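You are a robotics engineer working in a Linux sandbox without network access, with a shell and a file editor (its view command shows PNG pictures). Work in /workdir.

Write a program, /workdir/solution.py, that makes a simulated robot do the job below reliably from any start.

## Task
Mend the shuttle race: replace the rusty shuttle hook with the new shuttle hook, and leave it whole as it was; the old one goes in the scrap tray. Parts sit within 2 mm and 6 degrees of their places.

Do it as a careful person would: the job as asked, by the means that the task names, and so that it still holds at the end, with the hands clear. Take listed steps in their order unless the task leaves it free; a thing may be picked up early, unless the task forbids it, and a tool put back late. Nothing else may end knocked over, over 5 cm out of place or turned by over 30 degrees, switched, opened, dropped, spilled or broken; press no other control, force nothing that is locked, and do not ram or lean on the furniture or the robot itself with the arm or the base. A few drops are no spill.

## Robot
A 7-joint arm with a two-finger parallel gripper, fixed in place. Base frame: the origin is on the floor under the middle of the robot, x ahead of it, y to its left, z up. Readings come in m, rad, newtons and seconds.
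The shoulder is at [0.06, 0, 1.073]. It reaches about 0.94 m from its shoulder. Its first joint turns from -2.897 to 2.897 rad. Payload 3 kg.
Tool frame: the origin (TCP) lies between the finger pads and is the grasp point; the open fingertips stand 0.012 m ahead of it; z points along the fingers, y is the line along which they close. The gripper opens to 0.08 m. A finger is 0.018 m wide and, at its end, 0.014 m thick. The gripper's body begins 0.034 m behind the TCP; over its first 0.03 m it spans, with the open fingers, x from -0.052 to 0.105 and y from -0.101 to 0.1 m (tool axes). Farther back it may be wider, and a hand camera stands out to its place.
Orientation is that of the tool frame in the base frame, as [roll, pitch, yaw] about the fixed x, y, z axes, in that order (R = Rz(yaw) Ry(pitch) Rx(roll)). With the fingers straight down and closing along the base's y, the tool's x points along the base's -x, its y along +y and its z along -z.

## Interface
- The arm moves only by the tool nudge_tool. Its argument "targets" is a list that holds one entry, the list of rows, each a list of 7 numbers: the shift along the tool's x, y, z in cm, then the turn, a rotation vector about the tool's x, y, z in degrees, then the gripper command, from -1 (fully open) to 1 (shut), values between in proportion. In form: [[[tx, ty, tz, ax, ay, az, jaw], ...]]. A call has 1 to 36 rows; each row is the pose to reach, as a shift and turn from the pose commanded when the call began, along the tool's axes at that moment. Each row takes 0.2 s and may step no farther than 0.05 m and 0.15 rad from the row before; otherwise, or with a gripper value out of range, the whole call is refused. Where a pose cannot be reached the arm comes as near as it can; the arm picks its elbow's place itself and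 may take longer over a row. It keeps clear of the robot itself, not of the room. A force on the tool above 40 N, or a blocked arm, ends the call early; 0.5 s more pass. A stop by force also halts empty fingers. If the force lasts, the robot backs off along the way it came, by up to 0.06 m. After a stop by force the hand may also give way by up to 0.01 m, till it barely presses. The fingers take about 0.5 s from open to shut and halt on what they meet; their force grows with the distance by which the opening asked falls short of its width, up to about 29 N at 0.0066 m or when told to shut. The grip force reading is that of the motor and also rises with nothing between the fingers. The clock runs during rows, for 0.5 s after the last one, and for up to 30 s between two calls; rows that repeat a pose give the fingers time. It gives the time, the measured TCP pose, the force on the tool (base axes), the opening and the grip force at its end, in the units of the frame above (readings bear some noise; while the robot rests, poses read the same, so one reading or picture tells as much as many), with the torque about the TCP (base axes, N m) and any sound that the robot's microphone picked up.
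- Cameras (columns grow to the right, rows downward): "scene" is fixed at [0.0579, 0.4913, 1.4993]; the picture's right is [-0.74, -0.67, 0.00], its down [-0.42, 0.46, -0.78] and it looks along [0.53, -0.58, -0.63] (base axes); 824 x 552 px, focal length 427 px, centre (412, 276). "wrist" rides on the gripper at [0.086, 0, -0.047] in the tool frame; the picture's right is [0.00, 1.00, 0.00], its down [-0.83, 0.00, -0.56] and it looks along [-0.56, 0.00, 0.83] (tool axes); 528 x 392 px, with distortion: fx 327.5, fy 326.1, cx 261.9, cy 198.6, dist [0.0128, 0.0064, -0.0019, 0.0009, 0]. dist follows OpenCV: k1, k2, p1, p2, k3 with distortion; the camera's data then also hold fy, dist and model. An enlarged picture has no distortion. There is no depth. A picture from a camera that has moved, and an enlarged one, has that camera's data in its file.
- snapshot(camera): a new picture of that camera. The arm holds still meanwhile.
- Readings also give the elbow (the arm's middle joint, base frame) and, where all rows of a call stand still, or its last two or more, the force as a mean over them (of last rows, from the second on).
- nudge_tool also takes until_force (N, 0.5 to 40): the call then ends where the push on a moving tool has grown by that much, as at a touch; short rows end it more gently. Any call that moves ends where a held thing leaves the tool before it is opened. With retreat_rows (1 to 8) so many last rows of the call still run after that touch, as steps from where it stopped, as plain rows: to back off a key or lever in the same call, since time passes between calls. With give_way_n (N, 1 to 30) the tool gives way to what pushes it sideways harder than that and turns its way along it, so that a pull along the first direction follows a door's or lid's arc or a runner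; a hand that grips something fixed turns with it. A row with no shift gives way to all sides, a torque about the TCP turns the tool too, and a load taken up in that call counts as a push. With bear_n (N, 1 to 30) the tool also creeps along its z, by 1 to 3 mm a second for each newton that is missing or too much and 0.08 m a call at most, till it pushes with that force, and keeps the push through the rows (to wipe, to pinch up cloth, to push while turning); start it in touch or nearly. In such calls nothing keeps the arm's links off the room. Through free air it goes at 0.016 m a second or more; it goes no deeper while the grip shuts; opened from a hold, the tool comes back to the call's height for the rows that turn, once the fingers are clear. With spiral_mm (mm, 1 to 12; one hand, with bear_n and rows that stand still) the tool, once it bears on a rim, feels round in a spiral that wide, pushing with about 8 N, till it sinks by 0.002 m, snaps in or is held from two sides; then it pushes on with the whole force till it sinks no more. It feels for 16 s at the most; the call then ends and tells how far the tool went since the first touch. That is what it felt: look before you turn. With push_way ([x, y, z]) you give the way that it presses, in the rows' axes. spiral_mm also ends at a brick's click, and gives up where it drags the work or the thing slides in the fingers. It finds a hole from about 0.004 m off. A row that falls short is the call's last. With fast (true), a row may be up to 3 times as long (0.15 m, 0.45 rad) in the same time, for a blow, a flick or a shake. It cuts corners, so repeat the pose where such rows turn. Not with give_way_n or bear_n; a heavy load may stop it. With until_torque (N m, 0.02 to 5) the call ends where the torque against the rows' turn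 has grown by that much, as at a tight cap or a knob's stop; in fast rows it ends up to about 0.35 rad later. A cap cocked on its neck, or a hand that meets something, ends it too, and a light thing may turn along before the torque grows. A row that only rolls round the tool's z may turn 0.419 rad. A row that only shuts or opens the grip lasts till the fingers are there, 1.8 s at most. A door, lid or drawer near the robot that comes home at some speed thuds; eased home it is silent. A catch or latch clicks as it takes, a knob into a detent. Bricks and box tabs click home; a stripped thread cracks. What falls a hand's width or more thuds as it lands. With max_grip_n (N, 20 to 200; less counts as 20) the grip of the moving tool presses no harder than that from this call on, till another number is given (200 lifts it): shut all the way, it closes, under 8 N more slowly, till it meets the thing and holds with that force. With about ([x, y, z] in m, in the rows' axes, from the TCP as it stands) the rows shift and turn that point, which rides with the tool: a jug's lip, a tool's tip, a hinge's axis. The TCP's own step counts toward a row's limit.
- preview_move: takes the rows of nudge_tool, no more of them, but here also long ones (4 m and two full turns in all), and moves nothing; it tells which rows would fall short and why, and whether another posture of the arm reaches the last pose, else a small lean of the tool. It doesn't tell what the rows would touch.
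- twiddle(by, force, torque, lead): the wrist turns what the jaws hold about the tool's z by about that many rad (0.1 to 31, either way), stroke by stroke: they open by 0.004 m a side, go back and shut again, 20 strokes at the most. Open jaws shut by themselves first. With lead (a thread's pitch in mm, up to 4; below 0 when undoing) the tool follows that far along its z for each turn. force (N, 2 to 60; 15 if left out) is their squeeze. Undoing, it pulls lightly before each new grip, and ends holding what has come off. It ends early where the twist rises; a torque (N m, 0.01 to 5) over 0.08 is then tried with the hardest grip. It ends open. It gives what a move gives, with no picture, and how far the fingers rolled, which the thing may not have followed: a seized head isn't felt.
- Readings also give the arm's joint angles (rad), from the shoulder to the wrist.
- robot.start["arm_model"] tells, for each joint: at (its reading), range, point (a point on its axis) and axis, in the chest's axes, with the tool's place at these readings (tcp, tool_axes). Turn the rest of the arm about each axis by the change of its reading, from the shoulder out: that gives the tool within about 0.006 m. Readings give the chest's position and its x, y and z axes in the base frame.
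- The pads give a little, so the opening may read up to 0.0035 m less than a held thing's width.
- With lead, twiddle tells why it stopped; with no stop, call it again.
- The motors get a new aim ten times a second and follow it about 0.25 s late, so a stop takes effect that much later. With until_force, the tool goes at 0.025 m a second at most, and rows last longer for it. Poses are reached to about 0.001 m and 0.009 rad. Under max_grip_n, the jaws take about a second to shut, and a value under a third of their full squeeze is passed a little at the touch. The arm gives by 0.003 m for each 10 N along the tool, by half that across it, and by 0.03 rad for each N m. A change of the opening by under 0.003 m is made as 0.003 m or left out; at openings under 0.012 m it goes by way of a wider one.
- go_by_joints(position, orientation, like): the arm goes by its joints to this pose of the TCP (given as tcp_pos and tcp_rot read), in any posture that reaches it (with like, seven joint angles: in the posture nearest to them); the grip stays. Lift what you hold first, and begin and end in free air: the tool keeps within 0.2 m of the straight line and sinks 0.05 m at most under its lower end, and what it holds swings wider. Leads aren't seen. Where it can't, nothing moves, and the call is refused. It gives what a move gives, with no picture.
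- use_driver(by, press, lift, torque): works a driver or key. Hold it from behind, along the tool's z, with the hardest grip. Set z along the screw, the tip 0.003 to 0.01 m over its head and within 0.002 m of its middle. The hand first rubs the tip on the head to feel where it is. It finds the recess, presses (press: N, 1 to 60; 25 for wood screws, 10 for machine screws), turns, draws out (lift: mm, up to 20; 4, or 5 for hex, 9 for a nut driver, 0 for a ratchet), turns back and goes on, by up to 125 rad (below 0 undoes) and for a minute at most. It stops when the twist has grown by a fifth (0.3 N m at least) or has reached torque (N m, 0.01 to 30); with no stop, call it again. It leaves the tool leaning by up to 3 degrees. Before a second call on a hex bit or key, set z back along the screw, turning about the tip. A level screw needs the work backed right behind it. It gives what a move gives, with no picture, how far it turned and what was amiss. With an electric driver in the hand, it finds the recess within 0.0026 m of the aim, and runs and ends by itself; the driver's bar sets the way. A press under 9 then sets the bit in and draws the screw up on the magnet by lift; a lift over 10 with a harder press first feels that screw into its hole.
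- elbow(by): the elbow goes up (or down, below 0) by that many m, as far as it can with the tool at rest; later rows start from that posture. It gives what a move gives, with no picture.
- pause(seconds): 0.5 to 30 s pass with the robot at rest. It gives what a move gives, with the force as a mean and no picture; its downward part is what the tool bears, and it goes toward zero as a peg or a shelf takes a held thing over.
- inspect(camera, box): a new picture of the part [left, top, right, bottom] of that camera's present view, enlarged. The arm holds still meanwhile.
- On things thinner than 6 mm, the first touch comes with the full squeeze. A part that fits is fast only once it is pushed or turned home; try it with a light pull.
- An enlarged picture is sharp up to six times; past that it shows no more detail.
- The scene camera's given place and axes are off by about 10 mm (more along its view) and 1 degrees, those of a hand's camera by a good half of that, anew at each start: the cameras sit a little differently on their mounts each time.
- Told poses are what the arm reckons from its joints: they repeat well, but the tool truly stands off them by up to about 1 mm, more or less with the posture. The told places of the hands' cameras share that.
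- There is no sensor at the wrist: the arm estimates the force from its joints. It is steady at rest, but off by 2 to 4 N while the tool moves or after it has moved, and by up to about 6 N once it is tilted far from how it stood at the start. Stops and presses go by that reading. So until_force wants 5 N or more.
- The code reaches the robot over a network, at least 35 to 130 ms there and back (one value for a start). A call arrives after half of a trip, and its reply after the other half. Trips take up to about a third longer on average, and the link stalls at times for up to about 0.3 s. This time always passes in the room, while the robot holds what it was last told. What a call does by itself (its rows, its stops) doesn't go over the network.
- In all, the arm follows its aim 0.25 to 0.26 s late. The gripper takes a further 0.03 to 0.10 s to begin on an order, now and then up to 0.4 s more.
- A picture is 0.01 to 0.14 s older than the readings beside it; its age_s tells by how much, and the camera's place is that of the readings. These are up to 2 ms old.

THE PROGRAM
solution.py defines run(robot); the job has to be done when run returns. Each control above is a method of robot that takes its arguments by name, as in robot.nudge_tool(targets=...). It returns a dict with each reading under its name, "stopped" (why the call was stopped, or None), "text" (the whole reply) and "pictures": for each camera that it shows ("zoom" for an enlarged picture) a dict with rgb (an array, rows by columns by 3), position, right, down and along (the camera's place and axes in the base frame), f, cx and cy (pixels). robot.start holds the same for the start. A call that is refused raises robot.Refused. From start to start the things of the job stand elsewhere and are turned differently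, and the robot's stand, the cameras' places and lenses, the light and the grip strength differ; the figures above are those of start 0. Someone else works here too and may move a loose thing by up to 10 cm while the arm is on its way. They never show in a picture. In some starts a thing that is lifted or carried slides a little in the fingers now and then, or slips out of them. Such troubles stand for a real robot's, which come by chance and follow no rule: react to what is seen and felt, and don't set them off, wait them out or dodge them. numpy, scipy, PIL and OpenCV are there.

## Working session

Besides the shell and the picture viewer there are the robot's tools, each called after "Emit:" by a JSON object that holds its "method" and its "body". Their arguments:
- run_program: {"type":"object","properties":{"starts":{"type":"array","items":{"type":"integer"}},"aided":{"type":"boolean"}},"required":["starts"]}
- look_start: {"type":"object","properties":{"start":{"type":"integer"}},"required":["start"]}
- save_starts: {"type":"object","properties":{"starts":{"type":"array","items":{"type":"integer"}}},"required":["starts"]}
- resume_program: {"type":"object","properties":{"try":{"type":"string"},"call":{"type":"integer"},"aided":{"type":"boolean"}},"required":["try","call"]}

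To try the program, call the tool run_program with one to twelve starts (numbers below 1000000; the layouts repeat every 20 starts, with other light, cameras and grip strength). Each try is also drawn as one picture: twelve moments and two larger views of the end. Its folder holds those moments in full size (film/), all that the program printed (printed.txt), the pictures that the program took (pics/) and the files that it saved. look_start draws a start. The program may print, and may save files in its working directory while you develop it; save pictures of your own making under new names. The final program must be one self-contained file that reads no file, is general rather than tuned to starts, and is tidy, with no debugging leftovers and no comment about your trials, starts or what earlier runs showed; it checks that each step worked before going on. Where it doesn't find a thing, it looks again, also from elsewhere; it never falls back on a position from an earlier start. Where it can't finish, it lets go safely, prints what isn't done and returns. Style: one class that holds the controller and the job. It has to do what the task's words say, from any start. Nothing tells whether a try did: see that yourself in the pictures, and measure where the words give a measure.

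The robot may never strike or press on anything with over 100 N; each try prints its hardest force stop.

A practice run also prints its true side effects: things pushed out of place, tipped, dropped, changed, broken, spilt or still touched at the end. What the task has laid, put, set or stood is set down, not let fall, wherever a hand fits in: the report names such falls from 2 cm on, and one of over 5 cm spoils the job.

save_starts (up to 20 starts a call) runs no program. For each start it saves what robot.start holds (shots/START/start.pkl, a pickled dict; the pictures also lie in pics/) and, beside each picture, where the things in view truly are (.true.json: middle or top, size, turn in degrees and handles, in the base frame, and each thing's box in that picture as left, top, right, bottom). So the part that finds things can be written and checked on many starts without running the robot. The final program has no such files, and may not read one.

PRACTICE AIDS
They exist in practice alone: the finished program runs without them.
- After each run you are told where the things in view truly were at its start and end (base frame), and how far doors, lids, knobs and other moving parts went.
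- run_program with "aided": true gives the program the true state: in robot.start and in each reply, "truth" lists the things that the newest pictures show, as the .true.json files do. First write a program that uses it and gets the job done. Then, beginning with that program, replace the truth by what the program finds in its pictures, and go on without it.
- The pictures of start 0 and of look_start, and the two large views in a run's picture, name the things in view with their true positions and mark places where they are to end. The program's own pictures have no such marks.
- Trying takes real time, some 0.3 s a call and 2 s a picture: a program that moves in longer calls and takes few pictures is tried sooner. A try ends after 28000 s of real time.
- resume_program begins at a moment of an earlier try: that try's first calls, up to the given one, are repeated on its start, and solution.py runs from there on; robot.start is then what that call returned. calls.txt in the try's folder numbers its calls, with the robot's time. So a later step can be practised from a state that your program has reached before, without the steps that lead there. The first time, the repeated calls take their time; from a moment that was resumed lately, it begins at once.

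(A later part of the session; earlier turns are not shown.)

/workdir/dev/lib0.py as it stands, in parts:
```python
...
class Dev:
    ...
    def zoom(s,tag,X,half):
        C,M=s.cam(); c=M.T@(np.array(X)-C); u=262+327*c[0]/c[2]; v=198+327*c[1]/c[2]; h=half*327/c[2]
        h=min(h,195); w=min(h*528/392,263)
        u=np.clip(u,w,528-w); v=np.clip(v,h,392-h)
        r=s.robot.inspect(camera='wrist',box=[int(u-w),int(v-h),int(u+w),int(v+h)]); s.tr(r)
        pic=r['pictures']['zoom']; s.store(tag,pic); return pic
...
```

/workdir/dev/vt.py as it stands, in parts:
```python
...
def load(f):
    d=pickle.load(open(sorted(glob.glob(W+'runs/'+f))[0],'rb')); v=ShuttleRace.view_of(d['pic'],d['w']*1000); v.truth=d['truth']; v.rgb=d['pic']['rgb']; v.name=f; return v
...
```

Emit:
{"method": "run_program", "body": {"starts": [5060,5061,5062,5063,5064,5065,5066,5067,5068,5069,5070,5071], "aided": false}}

```text
start 5060: the program ran to its end; ended at 341 s after 266 calls; force stops 0; side effects: none; picture: runs/098_start5060/film.png
truly, at the start (base frame, m): race block middle [0.713, 0.443, 0.804], turned 74.0 degrees; new shuttle hook middle [0.785, 0.524, 0.784], turned 152.0 degrees; race ring middle [0.713, 0.443, 0.816], turned 74.0 degrees; bobbin case middle [0.701, 0.446, 0.823], turned 74.0 degrees; race scrap top [0.636, 0.325, 0.781], turned -72.0 degrees
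truly, at the end (base frame, m): race block middle [0.713, 0.443, 0.804], turned 73.0 degrees; new shuttle hook middle [0.709, 0.444, 0.82], turned 76.0 degrees; race ring middle [0.713, 0.443, 0.816], turned 73.0 degrees; bobbin case middle [0.701, 0.447, 0.823], turned 73.0 degrees; rusty shuttle hook middle [0.631, 0.327, 0.788], turned 75.0 degrees; race scrap top [0.636, 0.325, 0.781], turned -72.0 degrees; scrap tray middle [0.636, 0.325, 0.787], turned -72.0 degrees; thread spool middle [0.502, 0.511, 0.809], turned -133.0 degrees; thread spool middle [0.536, 0.545, 0.809], turned 179.0 degrees; thread spool middle [0.57, 0.579, 0.809], turned -27.0 degrees; thread spool middle [0.468, 0.545, 0.809], turned 144.0 degrees; thread spool middle [0.434, 0.511, 0.809], turned -54.0 degrees; thread spool middle [0.502, 0.579, 0.809], turned -172.0 degrees; spool rack middle [0.502, 0.545, 0.798], turned -135.0 degrees; thread spool middle [0.536, 0.612, 0.809], turned 90.0 degrees; tailor's chalk middle [0.644, 0.672, 0.778], turned -115.0 degrees
The new hook is in, the race is whole again and the rusty hook lies in the scrap tray.

start 5061: the program ran to its end; ended at 235 s after 201 calls; force stops 0; side effects: none; picture: runs/098_start5061/film.png
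truly, at the start (base frame, m): race block middle [0.093, 0.782, 0.804], turned 59.0 degrees; new shuttle hook middle [0.093, 0.669, 0.784], turned 36.0 degrees; race ring middle [0.093, 0.782, 0.816], turned 59.0 degrees; bobbin case middle [0.082, 0.788, 0.823], turned 59.0 degrees; rusty shuttle hook middle [0.089, 0.784, 0.82], turned 59.0 degrees; race scrap top [0.06, 0.583, 0.781], turned 90.0 degrees
truly, at the end (base frame, m): race block middle [0.093, 0.782, 0.804], turned 59.0 degrees; new shuttle hook middle [0.089, 0.784, 0.82], turned 61.0 degrees; race ring middle [0.093, 0.782, 0.816], turned 59.0 degrees; bobbin case middle [0.082, 0.788, 0.823], turned 59.0 degrees; rusty shuttle hook middle [0.056, 0.585, 0.788], turned 60.0 degrees; race scrap top [0.06, 0.583, 0.781], turned 90.0 degrees; scrap tray middle [0.06, 0.583, 0.787], turned 90.0 degrees; thread spool middle [-0.056, 0.616, 0.809], turned -88.0 degrees; thread spool middle [-0.056, 0.664, 0.809], turned -136.0 degrees; thread spool middle [-0.104, 0.568, 0.809], turned -9.0 degrees; thread spool middle [-0.056, 0.712, 0.809], turned 18.0 degrees; thread spool middle [-0.104, 0.616, 0.809], turned -171.0 degrees; thread spool middle [-0.104, 0.664, 0.809], turned -127.0 degrees; spool rack middle [-0.08, 0.64, 0.798], turned -90.0 degrees; thread spool middle [-0.104, 0.712, 0.809], turned 135.0 degrees; lid middle [-0.22, 0.565, 0.844], turned -90.0 degrees
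The new hook is in, the race is whole again and the rusty hook lies in the scrap tray.

start 5062: the program ran to its end; ended at 410 s after 269 calls; force stops 0; side effects: none; picture: runs/098_start5062/film.png
truly, at the start (base frame, m): race block middle [0.023, 0.701, 0.804], turned 99.0 degrees; new shuttle hook middle [0.018, 0.822, 0.784], turned -125.0 degrees; race ring middle [0.023, 0.701, 0.816], turned 99.0 degrees; bobbin case middle [0.011, 0.699, 0.823], turned 99.0 degrees; race scrap top [0.069, 0.567, 0.781], turned 148.0 degrees; scrap tray middle [0.069, 0.567, 0.787], turned 148.0 degrees; thread spool middle [-0.106, 0.616, 0.809], turned -88.0 degrees; thread spool middle [-0.154, 0.568, 0.809], turned -9.0 degrees; thread spool middle [-0.154, 0.616, 0.809], turned -171.0 degrees; thread spool middle [-0.106, 0.664, 0.809], turned -136.0 degrees; spool rack middle [-0.13, 0.64, 0.798], turned -90.0 degrees; thread spool middle [-0.154, 0.664, 0.809], turned -127.0 degrees; lid middle [-0.27, 0.565, 0.844], turned -90.0 degrees; thread spool middle [-0.106, 0.712, 0.809], turned 18.0 degrees; small jar middle [-0.27, 0.565, 0.811], turned -90.0 degrees; thread spool middle [-0.154, 0.712, 0.809], turned 135.0 degrees
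truly, at the end (base frame, m): race block middle [0.023, 0.701, 0.804], turned 100.0 degrees; new shuttle hook middle [0.018, 0.7, 0.82], turned 97.0 degrees; race ring middle [0.023, 0.701, 0.816], turned 99.0 degrees; bobbin case middle [0.011, 0.699, 0.823], turned 99.0 degrees; rusty shuttle hook middle [0.063, 0.566, 0.788], turned 99.0 degrees; race scrap top [0.069, 0.567, 0.781], turned 148.0 degrees; scrap tray middle [0.069, 0.567, 0.787], turned 148.0 degrees; thread spool middle [-0.106, 0.616, 0.809], turned -88.0 degrees; thread spool middle [-0.106, 0.664, 0.809], turned -136.0 degrees; thread spool middle [-0.154, 0.568, 0.809], turned -9.0 degrees; thread spool middle [-0.154, 0.616, 0.809], turned -171.0 degrees; thread spool middle [-0.106, 0.712, 0.809], turned 18.0 degrees; thread spool middle [-0.154, 0.664, 0.809], turned -127.0 degrees; spool rack middle [-0.13, 0.64, 0.798], turned -90.0 degrees; thread spool middle [-0.154, 0.712, 0.809], turned 135.0 degrees
Setback: the new hook slipped out of the fingers.
The new hook is in, the race is whole again and the rusty hook lies in the scrap tray.

start 5063: the program ran to its end; ended at 295 s after 206 calls; force stops 0; side effects: none; picture: runs/098_start5063/film.png
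truly, at the start (base frame, m): race block middle [0.186, 0.732, 0.804], turned 56.0 degrees; new shuttle hook middle [0.233, 0.495, 0.784], turned -91.0 degrees; race ring middle [0.186, 0.732, 0.816], turned 56.0 degrees; bobbin case middle [0.175, 0.739, 0.823], turned 56.0 degrees; rusty shuttle hook middle [0.182, 0.734, 0.82], turned 56.0 degrees; race scrap top [0.177, 0.569, 0.781], turned 0.0 degrees; thread spool middle [-0.054, 0.518, 0.809], turned -9.0 degrees; thread spool middle [-0.006, 0.566, 0.809], turned -88.0 degrees; thread spool middle [-0.054, 0.566, 0.809], turned -171.0 degrees; lid middle [-0.17, 0.515, 0.844], turned -90.0 degrees; thread spool middle [-0.006, 0.614, 0.809], turned -136.0 degrees; thread spool middle [-0.054, 0.614, 0.809], turned -127.0 degrees; spool rack middle [-0.03, 0.59, 0.798], turned -90.0 degrees; small jar middle [-0.17, 0.515, 0.811], turned -90.0 degrees; thread spool middle [-0.006, 0.662, 0.809], turned 18.0 degrees; thread spool middle [-0.054, 0.662, 0.809], turned 135.0 degrees
truly, at the end (base frame, m): race block middle [0.186, 0.732, 0.804], turned 56.0 degrees; new shuttle hook middle [0.182, 0.734, 0.82], turned 57.0 degrees; race ring middle [0.186, 0.732, 0.816], turned 56.0 degrees; bobbin case middle [0.176, 0.739, 0.823], turned 56.0 degrees; rusty shuttle hook middle [0.173, 0.569, 0.788], turned 57.0 degrees; race scrap top [0.177, 0.569, 0.781], turned 0.0 degrees; scrap tray middle [0.177, 0.569, 0.787], turned 0.0 degrees; thread spool middle [-0.006, 0.566, 0.809], turned -88.0 degrees; thread spool middle [-0.006, 0.614, 0.809], turned -136.0 degrees; thread spool middle [-0.054, 0.518, 0.809], turned -9.0 degrees; thread spool middle [-0.054, 0.566, 0.809], turned -171.0 degrees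; thread spool middle [-0.006, 0.662, 0.809], turned 18.0 degrees; thread spool middle [-0.054, 0.614, 0.809], turned -127.0 degrees; spool rack middle [-0.03, 0.59, 0.798], turned -90.0 degrees; thread spool middle [-0.054, 0.662, 0.809], turned 135.0 degrees; lid middle [-0.17, 0.515, 0.844], turned -90.0 degrees
Setback: the fingers met something over the bobbin case.
The new hook is in, the race is whole again and the rusty hook lies in the scrap tray.

start 5064: the program ran to its end; ended at 244 s after 198 calls; force stops 0; side effects: none; picture: runs/098_start5064/film.png
truly, at the start (base frame, m): race block middle [0.165, 0.789, 0.804], turned 111.0 degrees; new shuttle hook middle [0.219, 0.667, 0.784], turned -26.0 degrees; race ring middle [0.165, 0.789, 0.816], turned 111.0 degrees; bobbin case middle [0.153, 0.785, 0.823], turned 111.0 degrees; rusty shuttle hook middle [0.161, 0.787, 0.82], turned 111.0 degrees; race scrap top [0.11, 0.633, 0.781], turned 90.0 degrees; scrap tray middle [0.11, 0.633, 0.787], turned 90.0 degrees; thread spool middle [-0.006, 0.666, 0.809], turned -88.0 degrees; thread spool middle [-0.006, 0.714, 0.809], turned -136.0 degrees
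truly, at the end (base frame, m): race block middle [0.165, 0.789, 0.804], turned 112.0 degrees; new shuttle hook middle [0.161, 0.788, 0.82], turned 113.0 degrees; race ring middle [0.165, 0.789, 0.816], turned 112.0 degrees; bobbin case middle [0.153, 0.784, 0.823], turned 112.0 degrees; rusty shuttle hook middle [0.105, 0.628, 0.788], turned 112.0 degrees; race scrap top [0.11, 0.633, 0.781], turned 90.0 degrees; scrap tray middle [0.11, 0.633, 0.787], turned 90.0 degrees; thread spool middle [-0.006, 0.666, 0.809], turned -88.0 degrees; thread spool middle [-0.006, 0.714, 0.809], turned -136.0 degrees; thread spool middle [-0.006, 0.762, 0.809], turned 18.0 degrees; thread spool middle [-0.054, 0.618, 0.809], turned -9.0 degrees; thread spool middle [-0.054, 0.666, 0.809], turned -171.0 degrees; thread spool middle [-0.054, 0.714, 0.809], turned -127.0 degrees; spool rack middle [-0.03, 0.69, 0.798], turned -90.0 degrees; thread spool middle [-0.054, 0.762, 0.809], turned 135.0 degrees; button middle [-0.144, 0.687, 0.777], turned -87.0 degrees
The new hook is in, the race is whole again and the rusty hook lies in the scrap tray.

start 5065: the program ran to its end; ended at 260 s after 218 calls; force stops 0; side effects: none; picture: runs/098_start5065/film.png
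truly, at the start (base frame, m): race block middle [0.105, 0.801, 0.804], turned 96.0 degrees; new shuttle hook middle [0.064, 0.67, 0.784], turned 61.0 degrees; race ring middle [0.105, 0.801, 0.816], turned 96.0 degrees; bobbin case middle [0.092, 0.8, 0.823], turned 96.0 degrees; rusty shuttle hook middle [0.101, 0.801, 0.82], turned 96.0 degrees; race scrap top [0.101, 0.567, 0.781], turned -170.0 degrees
truly, at the end (base frame, m): race block middle [0.105, 0.801, 0.804], turned 96.0 degrees; new shuttle hook middle [0.1, 0.8, 0.82], turned 97.0 degrees; race ring middle [0.105, 0.801, 0.816], turned 95.0 degrees; bobbin case middle [0.092, 0.8, 0.823], turned 96.0 degrees; rusty shuttle hook middle [0.094, 0.566, 0.788], turned 96.0 degrees; race scrap top [0.101, 0.567, 0.781], turned -170.0 degrees; scrap tray middle [0.101, 0.567, 0.787], turned -170.0 degrees; thread spool middle [-0.056, 0.616, 0.809], turned -88.0 degrees; thread spool middle [-0.056, 0.664, 0.809], turned -136.0 degrees; thread spool middle [-0.104, 0.568, 0.809], turned -9.0 degrees; thread spool middle [-0.104, 0.616, 0.809], turned -171.0 degrees; thread spool middle [-0.056, 0.712, 0.809], turned 18.0 degrees; thread spool middle [-0.104, 0.664, 0.809], turned -127.0 degrees; spool rack middle [-0.08, 0.64, 0.798], turned -90.0 degrees; thread spool middle [-0.104, 0.712, 0.809], turned 135.0 degrees; lid middle [-0.22, 0.565, 0.844], turned -90.0 degrees
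The new hook is in, the race is whole again and the rusty hook lies in the scrap tray.

start 5066: the program ran to its end; ended at 269 s after 219 calls; force stops 0; side effects: none; picture: runs/098_start5066/film.png
truly, at the start (base frame, m): race block middle [0.006, 0.767, 0.804], turned 100.0 degrees; new shuttle hook middle [0.09, 0.544, 0.784], turned 151.0 degrees; race ring middle [0.006, 0.767, 0.816], turned 100.0 degrees; bobbin case middle [-0.006, 0.765, 0.823], turned 100.0 degrees; race scrap top [-0.006, 0.612, 0.781], turned 123.0 degrees; scrap tray middle [-0.006, 0.612, 0.787], turned 123.0 degrees
truly, at the end (base frame, m): race block middle [0.006, 0.767, 0.804], turned 100.0 degrees; new shuttle hook middle [0.001, 0.766, 0.82], turned 101.0 degrees; race ring middle [0.006, 0.767, 0.816], turned 97.0 degrees; bobbin case middle [-0.006, 0.766, 0.823], turned 98.0 degrees; rusty shuttle hook middle [-0.012, 0.611, 0.788], turned 100.0 degrees; race scrap top [-0.006, 0.612, 0.781], turned 123.0 degrees; scrap tray middle [-0.006, 0.612, 0.787], turned 123.0 degrees; thread spool middle [-0.156, 0.616, 0.809], turned -88.0 degrees; thread spool middle [-0.156, 0.664, 0.809], turned -136.0 degrees; thread spool middle [-0.204, 0.568, 0.809], turned -9.0 degrees; thread spool middle [-0.156, 0.712, 0.809], turned 18.0 degrees; thread spool middle [-0.204, 0.616, 0.809], turned -171.0 degrees; thread spool middle [-0.204, 0.664, 0.809], turned -127.0 degrees; spool rack middle [-0.18, 0.64, 0.798], turned -90.0 degrees; thread spool middle [-0.204, 0.712, 0.809], turned 135.0 degrees; lid middle [-0.32, 0.565, 0.844], turned -90.0 degrees
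Setback: the race ring slipped out of the fingers.
The new hook is in, the race is whole again and the rusty hook lies in the scrap tray.

start 5067: the program ran to its end; ended at 279 s after 207 calls; force stops 0; side effects: none; picture: runs/098_start5067/film.png
truly, at the start (base frame, m): race block middle [0.192, 0.776, 0.804], turned 86.0 degrees; new shuttle hook middle [0.281, 0.676, 0.784], turned -54.0 degrees; race ring middle [0.192, 0.776, 0.816], turned 86.0 degrees; bobbin case middle [0.179, 0.777, 0.823], turned 86.0 degrees; rusty shuttle hook middle [0.188, 0.776, 0.82], turned 86.0 degrees; race scrap top [0.177, 0.651, 0.781], turned 158.0 degrees; lid middle [-0.12, 0.615, 0.844], turned -90.0 degrees; thread spool middle [-0.004, 0.618, 0.809], turned -9.0 degrees; small jar middle [-0.12, 0.615, 0.811], turned -90.0 degrees; thread spool middle [-0.004, 0.666, 0.809], turned -171.0 degrees; thread spool middle [0.044, 0.666, 0.809], turned -88.0 degrees; thread spool middle [-0.004, 0.714, 0.809], turned -127.0 degrees; thread spool middle [0.044, 0.714, 0.809], turned -136.0 degrees; spool rack middle [0.02, 0.69, 0.798], turned -90.0 degrees; button middle [-0.094, 0.687, 0.777], turned -87.0 degrees; button middle [-0.13, 0.688, 0.777], turned -40.0 degrees
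truly, at the end (base frame, m): race block middle [0.192, 0.775, 0.804], turned 86.0 degrees; new shuttle hook middle [0.187, 0.776, 0.82], turned 86.0 degrees; race ring middle [0.192, 0.775, 0.816], turned 87.0 degrees; bobbin case middle [0.179, 0.776, 0.823], turned 85.0 degrees; rusty shuttle hook middle [0.172, 0.651, 0.788], turned 88.0 degrees; race scrap top [0.177, 0.651, 0.781], turned 158.0 degrees; scrap tray middle [0.177, 0.651, 0.787], turned 158.0 degrees; thread spool middle [0.044, 0.666, 0.809], turned -88.0 degrees; thread spool middle [0.044, 0.714, 0.809], turned -136.0 degrees; thread spool middle [-0.004, 0.618, 0.809], turned -9.0 degrees; thread spool middle [-0.004, 0.666, 0.809], turned -171.0 degrees; thread spool middle [0.044, 0.762, 0.809], turned 18.0 degrees; thread spool middle [-0.004, 0.714, 0.809], turned -127.0 degrees; spool rack middle [0.02, 0.69, 0.798], turned -90.0 degrees; thread spool middle [-0.004, 0.762, 0.809], turned 135.0 degrees; lid middle [-0.12, 0.615, 0.844], turned -90.0 degrees
Setback: the fingers missed the bobbin.
The new hook is in, the race is whole again and the rusty hook lies in the scrap tray.

start 5068: the program ran to its end; ended at 310 s after 229 calls; force stops 0; side effects: none; picture: runs/098_start5068/film.png
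truly, at the start (base frame, m): race block middle [0.595, 0.454, 0.804], turned 41.0 degrees; new shuttle hook middle [0.53, 0.348, 0.784], turned 120.0 degrees; race ring middle [0.595, 0.454, 0.816], turned 41.0 degrees; bobbin case middle [0.587, 0.464, 0.823], turned 41.0 degrees; rusty shuttle hook middle [0.592, 0.458, 0.82], turned 41.0 degrees; race scrap top [0.464, 0.264, 0.781], turned 39.0 degrees; scrap tray middle [0.464, 0.264, 0.787], turned 39.0 degrees
truly, at the end (base frame, m): race block middle [0.595, 0.455, 0.804], turned 41.0 degrees; new shuttle hook middle [0.592, 0.457, 0.82], turned 42.0 degrees; race ring middle [0.595, 0.455, 0.816], turned 42.0 degrees; bobbin case middle [0.587, 0.464, 0.823], turned 39.0 degrees; rusty shuttle hook middle [0.46, 0.268, 0.788], turned 43.0 degrees; race scrap top [0.464, 0.264, 0.781], turned 39.0 degrees; scrap tray middle [0.464, 0.264, 0.787], turned 39.0 degrees; thread spool middle [0.361, 0.44, 0.809], turned -133.0 degrees; thread spool middle [0.395, 0.474, 0.809], turned 179.0 degrees; thread spool middle [0.429, 0.508, 0.809], turned -27.0 degrees; thread spool middle [0.293, 0.44, 0.809], turned -54.0 degrees; thread spool middle [0.327, 0.474, 0.809], turned 144.0 degrees; thread spool middle [0.361, 0.508, 0.809], turned -172.0 degrees; spool rack middle [0.361, 0.474, 0.798], turned -135.0 degrees; thread spool middle [0.395, 0.542, 0.809], turned 90.0 degrees; tailor's chalk middle [0.503, 0.601, 0.778], turned -115.0 degrees
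Setback: the fingers missed the bobbin case.
The new hook is in, the race is whole again and the rusty hook lies in the scrap tray.

start 5069: the program ran to its end; ended at 324 s after 228 calls; force stops 0; side effects: none; picture: runs/098_start5069/film.png
truly, at the start (base frame, m): race block middle [0.18, 0.781, 0.804], turned 111.0 degrees; new shuttle hook middle [0.213, 0.649, 0.784], turned 177.0 degrees; race ring middle [0.18, 0.781, 0.816], turned 111.0 degrees; bobbin case middle [0.168, 0.776, 0.823], turned 111.0 degrees; rusty shuttle hook middle [0.176, 0.779, 0.82], turned 111.0 degrees; race scrap top [0.11, 0.583, 0.781], turned 90.0 degrees; lid middle [-0.17, 0.565, 0.844], turned -90.0 degrees; small jar middle [-0.17, 0.565, 0.811], turned -90.0 degrees; thread spool middle [-0.054, 0.568, 0.809], turned -9.0 degrees; thread spool middle [-0.054, 0.616, 0.809], turned -171.0 degrees; button middle [-0.18, 0.638, 0.777], turned -40.0 degrees; button middle [-0.144, 0.637, 0.777], turned -87.0 degrees; thread spool middle [-0.006, 0.616, 0.809], turned -88.0 degrees; thread spool middle [-0.054, 0.664, 0.809], turned -127.0 degrees; button middle [-0.182, 0.675, 0.777], turned -67.0 degrees; button middle [-0.142, 0.671, 0.777], turned -76.0 degrees
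truly, at the end (base frame, m): race block middle [0.18, 0.781, 0.804], turned 111.0 degrees; new shuttle hook middle [0.176, 0.779, 0.82], turned 112.0 degrees; race ring middle [0.18, 0.781, 0.816], turned 111.0 degrees; bobbin case middle [0.168, 0.776, 0.823], turned 111.0 degrees; rusty shuttle hook middle [0.103, 0.581, 0.788], turned 111.0 degrees; race scrap top [0.11, 0.583, 0.781], turned 90.0 degrees; scrap tray middle [0.11, 0.583, 0.787], turned 90.0 degrees; thread spool middle [-0.006, 0.616, 0.809], turned -88.0 degrees; thread spool middle [-0.006, 0.664, 0.809], turned -136.0 degrees; thread spool middle [-0.006, 0.712, 0.809], turned 18.0 degrees; thread spool middle [-0.054, 0.568, 0.809], turned -9.0 degrees; thread spool middle [-0.054, 0.616, 0.809], turned -171.0 degrees; thread spool middle [-0.054, 0.664, 0.809], turned -127.0 degrees; spool rack middle [-0.03, 0.64, 0.798], turned -90.0 degrees; thread spool middle [-0.054, 0.712, 0.809], turned 135.0 degrees; lid middle [-0.17, 0.565, 0.844], turned -90.0 degrees
Setback: the fingers missed the bobbin.
The new hook is in, the race is whole again and the rusty hook lies in the scrap tray.

start 5070: the program ran to its end; ended at 299 s after 219 calls; force stops 0; side effects: none; picture: runs/098_start5070/film.png
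truly, at the start (base frame, m): race block middle [0.118, 0.777, 0.804], turned 128.0 degrees; new shuttle hook middle [0.16, 0.593, 0.784], turned -98.0 degrees; race ring middle [0.118, 0.777, 0.816], turned 128.0 degrees; bobbin case middle [0.108, 0.769, 0.823], turned 128.0 degrees; rusty shuttle hook middle [0.115, 0.774, 0.82], turned 128.0 degrees; race scrap top [0.06, 0.583, 0.781], turned 90.0 degrees; scrap tray middle [0.06, 0.583, 0.787], turned 90.0 degrees; thread spool middle [-0.104, 0.568, 0.809], turned -9.0 degrees; thread spool middle [-0.056, 0.616, 0.809], turned -88.0 degrees; thread spool middle [-0.104, 0.616, 0.809], turned -171.0 degrees; thread spool middle [-0.056, 0.664, 0.809], turned -136.0 degrees; lid middle [-0.22, 0.565, 0.844], turned -90.0 degrees; spool rack middle [-0.08, 0.64, 0.798], turned -90.0 degrees; thread spool middle [-0.104, 0.664, 0.809], turned -127.0 degrees; small jar middle [-0.22, 0.565, 0.811], turned -90.0 degrees; thread spool middle [-0.056, 0.712, 0.809], turned 18.0 degrees
truly, at the end (base frame, m): race block middle [0.118, 0.777, 0.804], turned 128.0 degrees; new shuttle hook middle [0.114, 0.774, 0.82], turned 130.0 degrees; race ring middle [0.118, 0.777, 0.816], turned 129.0 degrees; bobbin case middle [0.108, 0.769, 0.823], turned 128.0 degrees; rusty shuttle hook middle [0.055, 0.582, 0.788], turned 118.0 degrees; race scrap top [0.06, 0.583, 0.781], turned 90.0 degrees; scrap tray middle [0.06, 0.583, 0.787], turned 90.0 degrees; thread spool middle [-0.056, 0.616, 0.809], turned -88.0 degrees; thread spool middle [-0.056, 0.664, 0.809], turned -136.0 degrees; thread spool middle [-0.104, 0.568, 0.809], turned -9.0 degrees; thread spool middle [-0.056, 0.712, 0.809], turned 18.0 degrees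; thread spool middle [-0.104, 0.616, 0.809], turned -171.0 degrees; thread spool middle [-0.104, 0.664, 0.809], turned -127.0 degrees; spool rack middle [-0.08, 0.64, 0.798], turned -90.0 degrees; thread spool middle [-0.104, 0.712, 0.809], turned 135.0 degrees; lid middle [-0.22, 0.565, 0.844], turned -90.0 degrees
Setback: the fingers missed the race ring.
The new hook is in, the race is whole again and the rusty hook lies in the scrap tray.

start 5071: the program ran to its end; ended at 297 s after 217 calls; force stops 0; side effects: none; picture: runs/098_start5071/film.png
truly, at the start (base frame, m): race block middle [0.118, 0.701, 0.804], turned 93.0 degrees; new shuttle hook middle [0.253, 0.655, 0.784], turned -87.0 degrees; race ring middle [0.118, 0.701, 0.816], turned 93.0 degrees; bobbin case middle [0.106, 0.7, 0.823], turned 93.0 degrees; rusty shuttle hook middle [0.114, 0.7, 0.82], turned 93.0 degrees; race scrap top [0.151, 0.547, 0.781], turned -31.0 degrees; lid middle [-0.17, 0.515, 0.844], turned -90.0 degrees; small jar middle [-0.17, 0.515, 0.811], turned -90.0 degrees; thread spool middle [-0.054, 0.518, 0.809], turned -9.0 degrees; thread spool middle [-0.054, 0.566, 0.809], turned -171.0 degrees; thread spool middle [-0.006, 0.566, 0.809], turned -88.0 degrees; button middle [-0.144, 0.587, 0.777], turned -87.0 degrees; button middle [-0.18, 0.588, 0.777], turned -40.0 degrees; thread spool middle [-0.054, 0.614, 0.809], turned -127.0 degrees; spool rack middle [-0.03, 0.59, 0.798], turned -90.0 degrees; thread spool middle [-0.006, 0.614, 0.809], turned -136.0 degrees
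truly, at the end (base frame, m): race block middle [0.118, 0.701, 0.804], turned 93.0 degrees; new shuttle hook middle [0.114, 0.7, 0.82], turned 92.0 degrees; race ring middle [0.118, 0.701, 0.816], turned 92.0 degrees; bobbin case middle [0.106, 0.7, 0.823], turned 93.0 degrees; rusty shuttle hook middle [0.145, 0.544, 0.788], turned 93.0 degrees; race scrap top [0.151, 0.547, 0.781], turned -31.0 degrees; scrap tray middle [0.151, 0.547, 0.787], turned -31.0 degrees; thread spool middle [-0.006, 0.566, 0.809], turned -88.0 degrees; thread spool middle [-0.006, 0.614, 0.809], turned -136.0 degrees; thread spool middle [-0.054, 0.518, 0.809], turned -9.0 degrees; thread spool middle [-0.054, 0.566, 0.809], turned -171.0 degrees; thread spool middle [-0.006, 0.662, 0.809], turned 18.0 degrees; thread spool middle [-0.054, 0.614, 0.809], turned -127.0 degrees; spool rack middle [-0.03, 0.59, 0.798], turned -90.0 degrees; thread spool middle [-0.054, 0.662, 0.809], turned 135.0 degrees; button middle [-0.144, 0.587, 0.777], turned -87.0 degrees
Setback: the fingers missed the bobbin case.
The new hook is in, the race is whole again and the rusty hook lies in the scrap tray.
```

```bash
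cd /workdir; ls runs/098_start5063; cat dev/mont.py; sed -n 1,6p runs/098_start5063/calls.txt | cut -c1-250; cat runs/098_start5063/printed.txt; ls runs/098_start5063/pics | head -5
```

```text
calls.txt
film
film.png
pics
printed.txt
solution.py
import sys,glob,cv2,numpy as np
run,a,b=sys.argv[1],int(sys.argv[2]),int(sys.argv[3])
fs=sorted(glob.glob('/workdir/runs/'+run+'/pics/*zoom.png'))[a:b]
ims=[]
for f in fs:
    im=cv2.resize(cv2.imread(f),(396,294)); cv2.putText(im,f.split('/')[-1][:3],(5,20),0,0.7,(0,255,255),2); ims.append(im)
while len(ims)%4: ims.append(0*ims[0])
cv2.imwrite('/workdir/dev/m.png',np.vstack([np.hstack(ims[i:i+4]) for i in range(0,len(ims),4)]))
1 1.0 s nudge_tool
2 4.5 s nudge_tool
3 5.9 s nudge_tool
4 6.0 s inspect
5 7.6 s nudge_tool
6 8.6 s nudge_tool
Setback: the fingers met something over the bobbin case.
The new hook is in, the race is whole again and the rusty hook lies in the scrap tray.
000_scene.json
000_scene.png
000_wrist.json
000_wrist.png
005_zoom.json
```

View /workdir/runs/098_start5063/film.png

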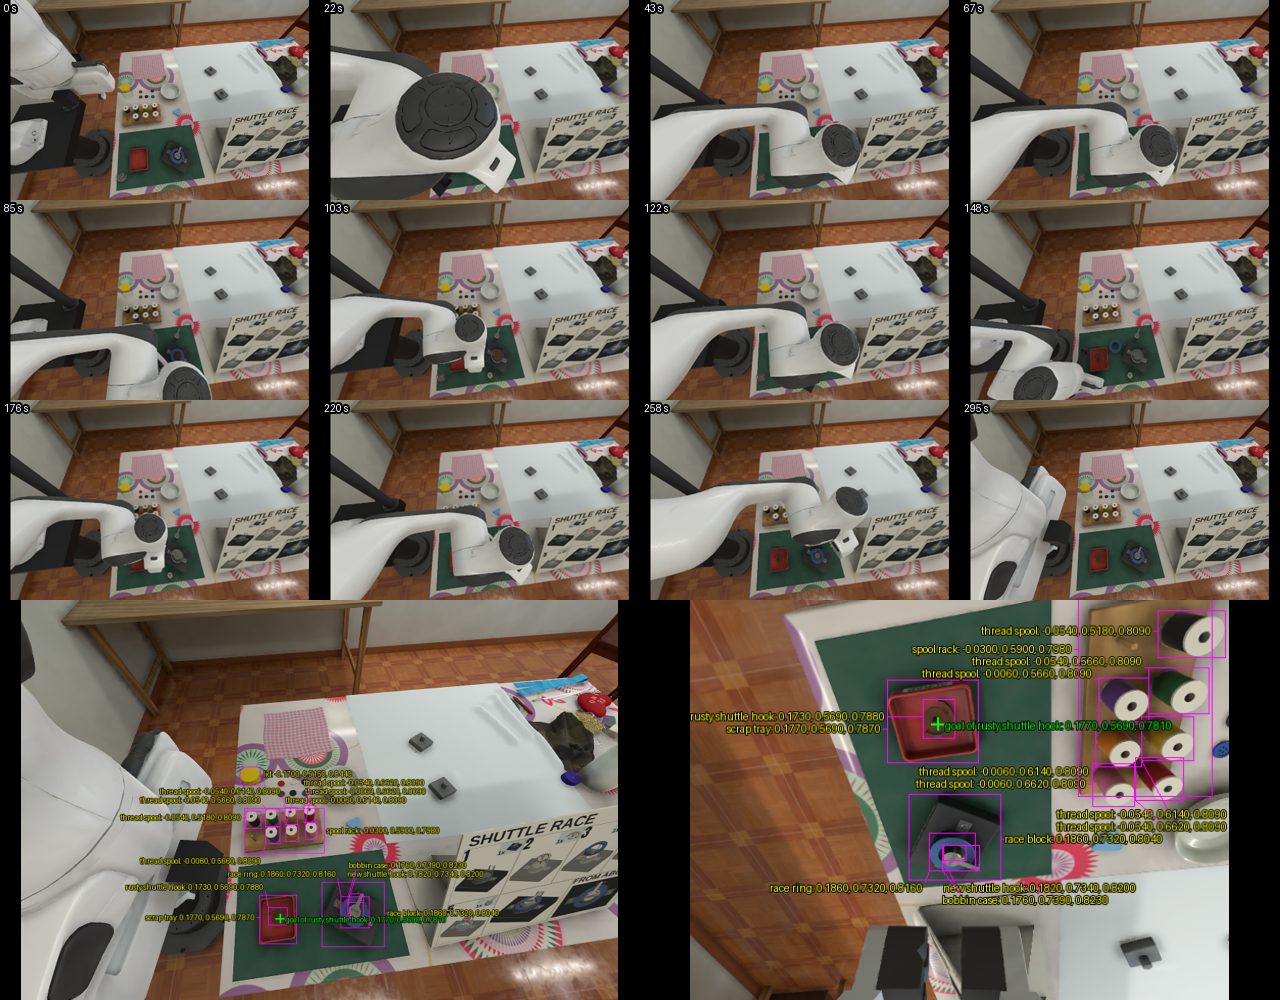

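```bash
cd /workdir; cat > dev/around.py <<'E'
import sys,glob,json,cv2,numpy as np
rows=[]
for st in sys.argv[1:]:
    run='/workdir/runs/098_start%s/'%st
    fs=sorted(glob.glob(run+'pics/*zoom.png'))
    js=[json.load(open(f[:-4]+'.json')) for f in fs]
    wide=[i for i,j in enumerate(js) if j['position'][2]>1.08 and i>12]
    i=wide[0]
    idx=[i-1,i]; k=i
    while k in wide: k+=1
    idx+= [k-1,k]
    ims=[]
    for n in idx:
        im=cv2.resize(cv2.imread(fs[n]),(330,245)); cv2.putText(im,st+' '+fs[n].split('/')[-1][:3],(5,20),0,0.6,(0,255,255),2); ims.append(im)
    print(st,[ (fs[n].split('/')[-1][:3],np.round(js[n]['position'],3).tolist()) for n in (i-1,k)])
    rows.append(np.hstack(ims))
cv2.imwrite('/workdir/dev/m.png',np.vstack(rows))
E
python3 dev/around.py 5063 5067 5068 5069 5070 5071
```

```text
5063 [('197', [0.164, 0.688, 0.91]), ('215', [0.141, 0.696, 0.91])]
5067 [('174', [0.316, 0.57, 0.91]), ('187', [0.387, 0.649, 0.908])]
5068 [('216', [0.747, 0.367, 0.909]), ('230', [0.636, 0.258, 0.908])]
5069 [('167', [0.165, 0.723, 0.91]), ('181', [0.041, 0.69, 0.891])]
5070 [('147', [0.172, 0.775, 0.909]), ('164', [0.221, 0.645, 0.909])]
5071 [('205', [0.297, 0.735, 0.907]), ('220', [0.324, 0.64, 0.908])]
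```

View /workdir/dev/m.png

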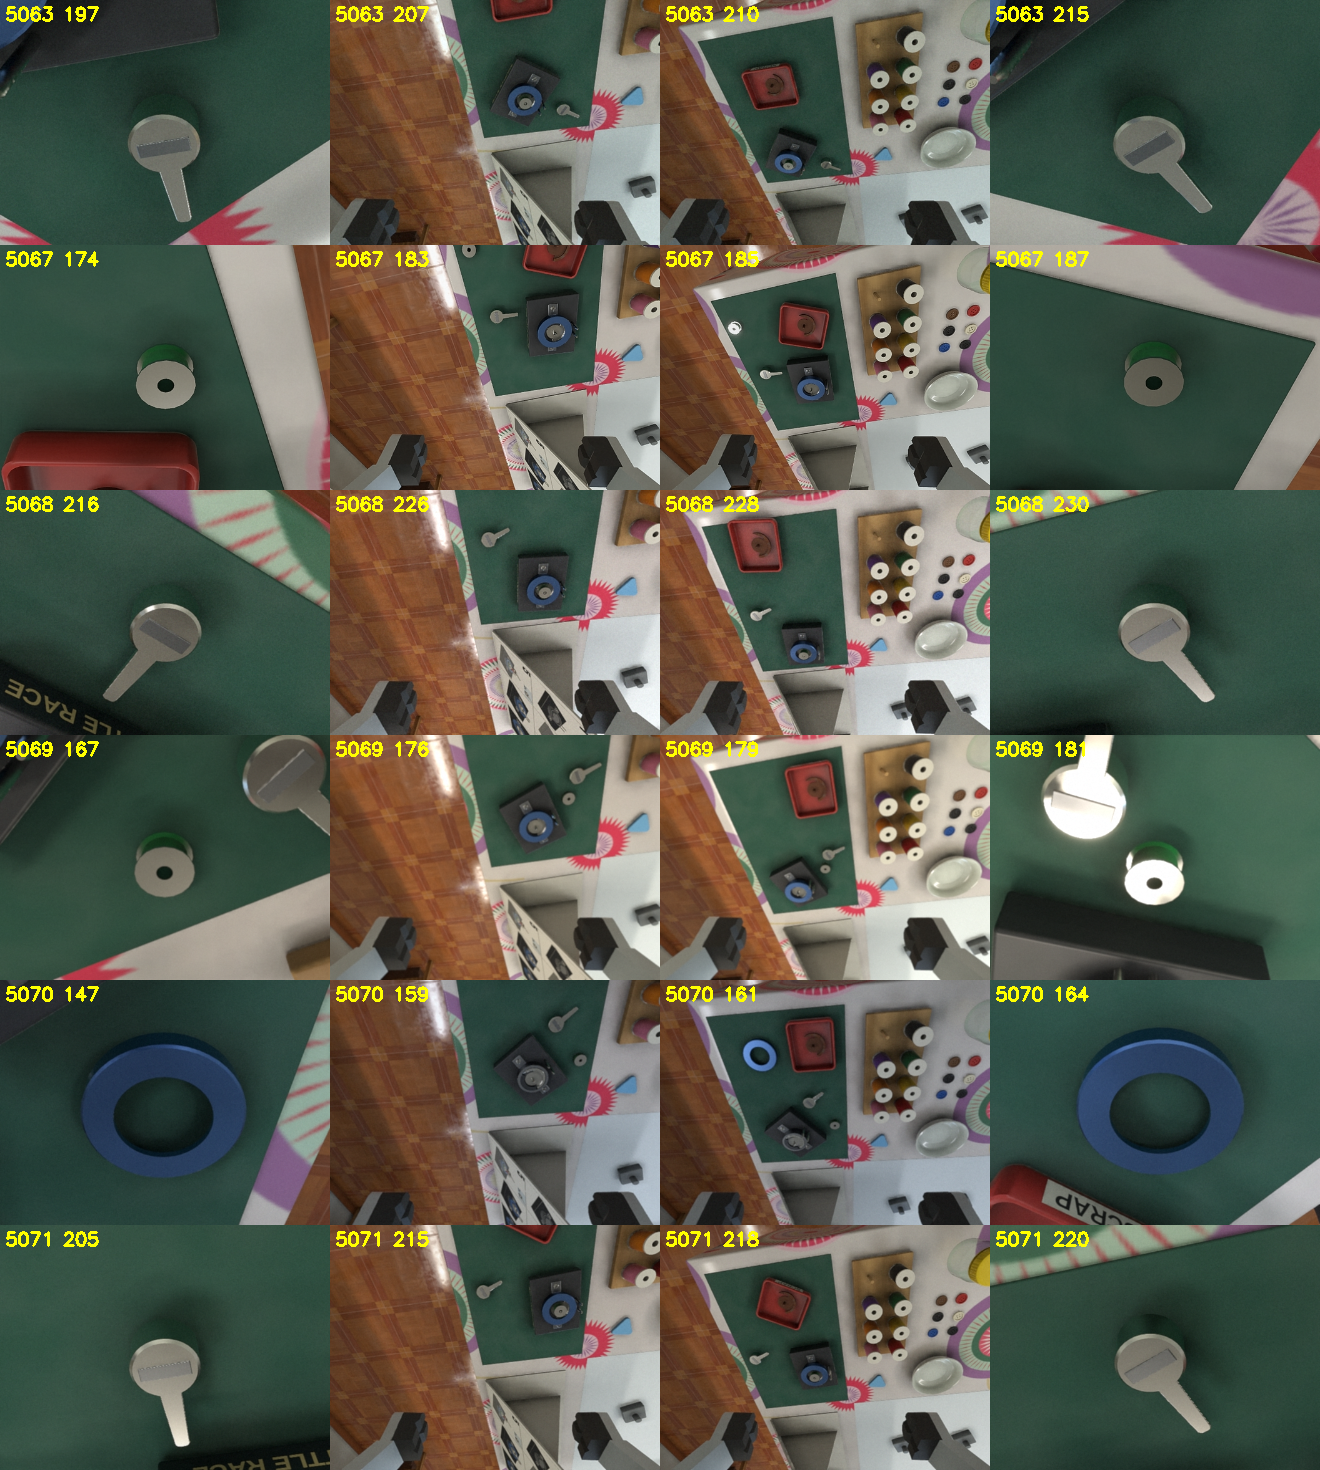

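```bash
cd /workdir; cat > dev/around2.py <<'E'
import sys,glob,json,cv2,numpy as np
rows=[]
for st in sys.argv[1:]:
    run='/workdir/runs/098_start%s/'%st
    fs=sorted(glob.glob(run+'pics/*zoom.png'))
    js=[json.load(open(f[:-4]+'.json')) for f in fs]
    wide=[i for i,j in enumerate(js) if j['position'][2]>1.08 and i>12]
    i=wide[0]; print(st,wide)
    ims=[]
    for n in range(i-1,i+11):
        im=cv2.resize(cv2.imread(fs[n]),(330,245)); cv2.putText(im,st+' '+fs[n].split('/')[-1][:3],(5,20),0,0.6,(0,255,255),2); ims.append(im)
    rows+=[np.hstack(ims[k:k+4]) for k in (0,4,8)]
cv2.imwrite('/workdir/dev/m.png',np.vstack(rows))
E
python3 dev/around2.py 5062 5066
```

```text
5062 [32, 33]
5066 [20, 21]
```

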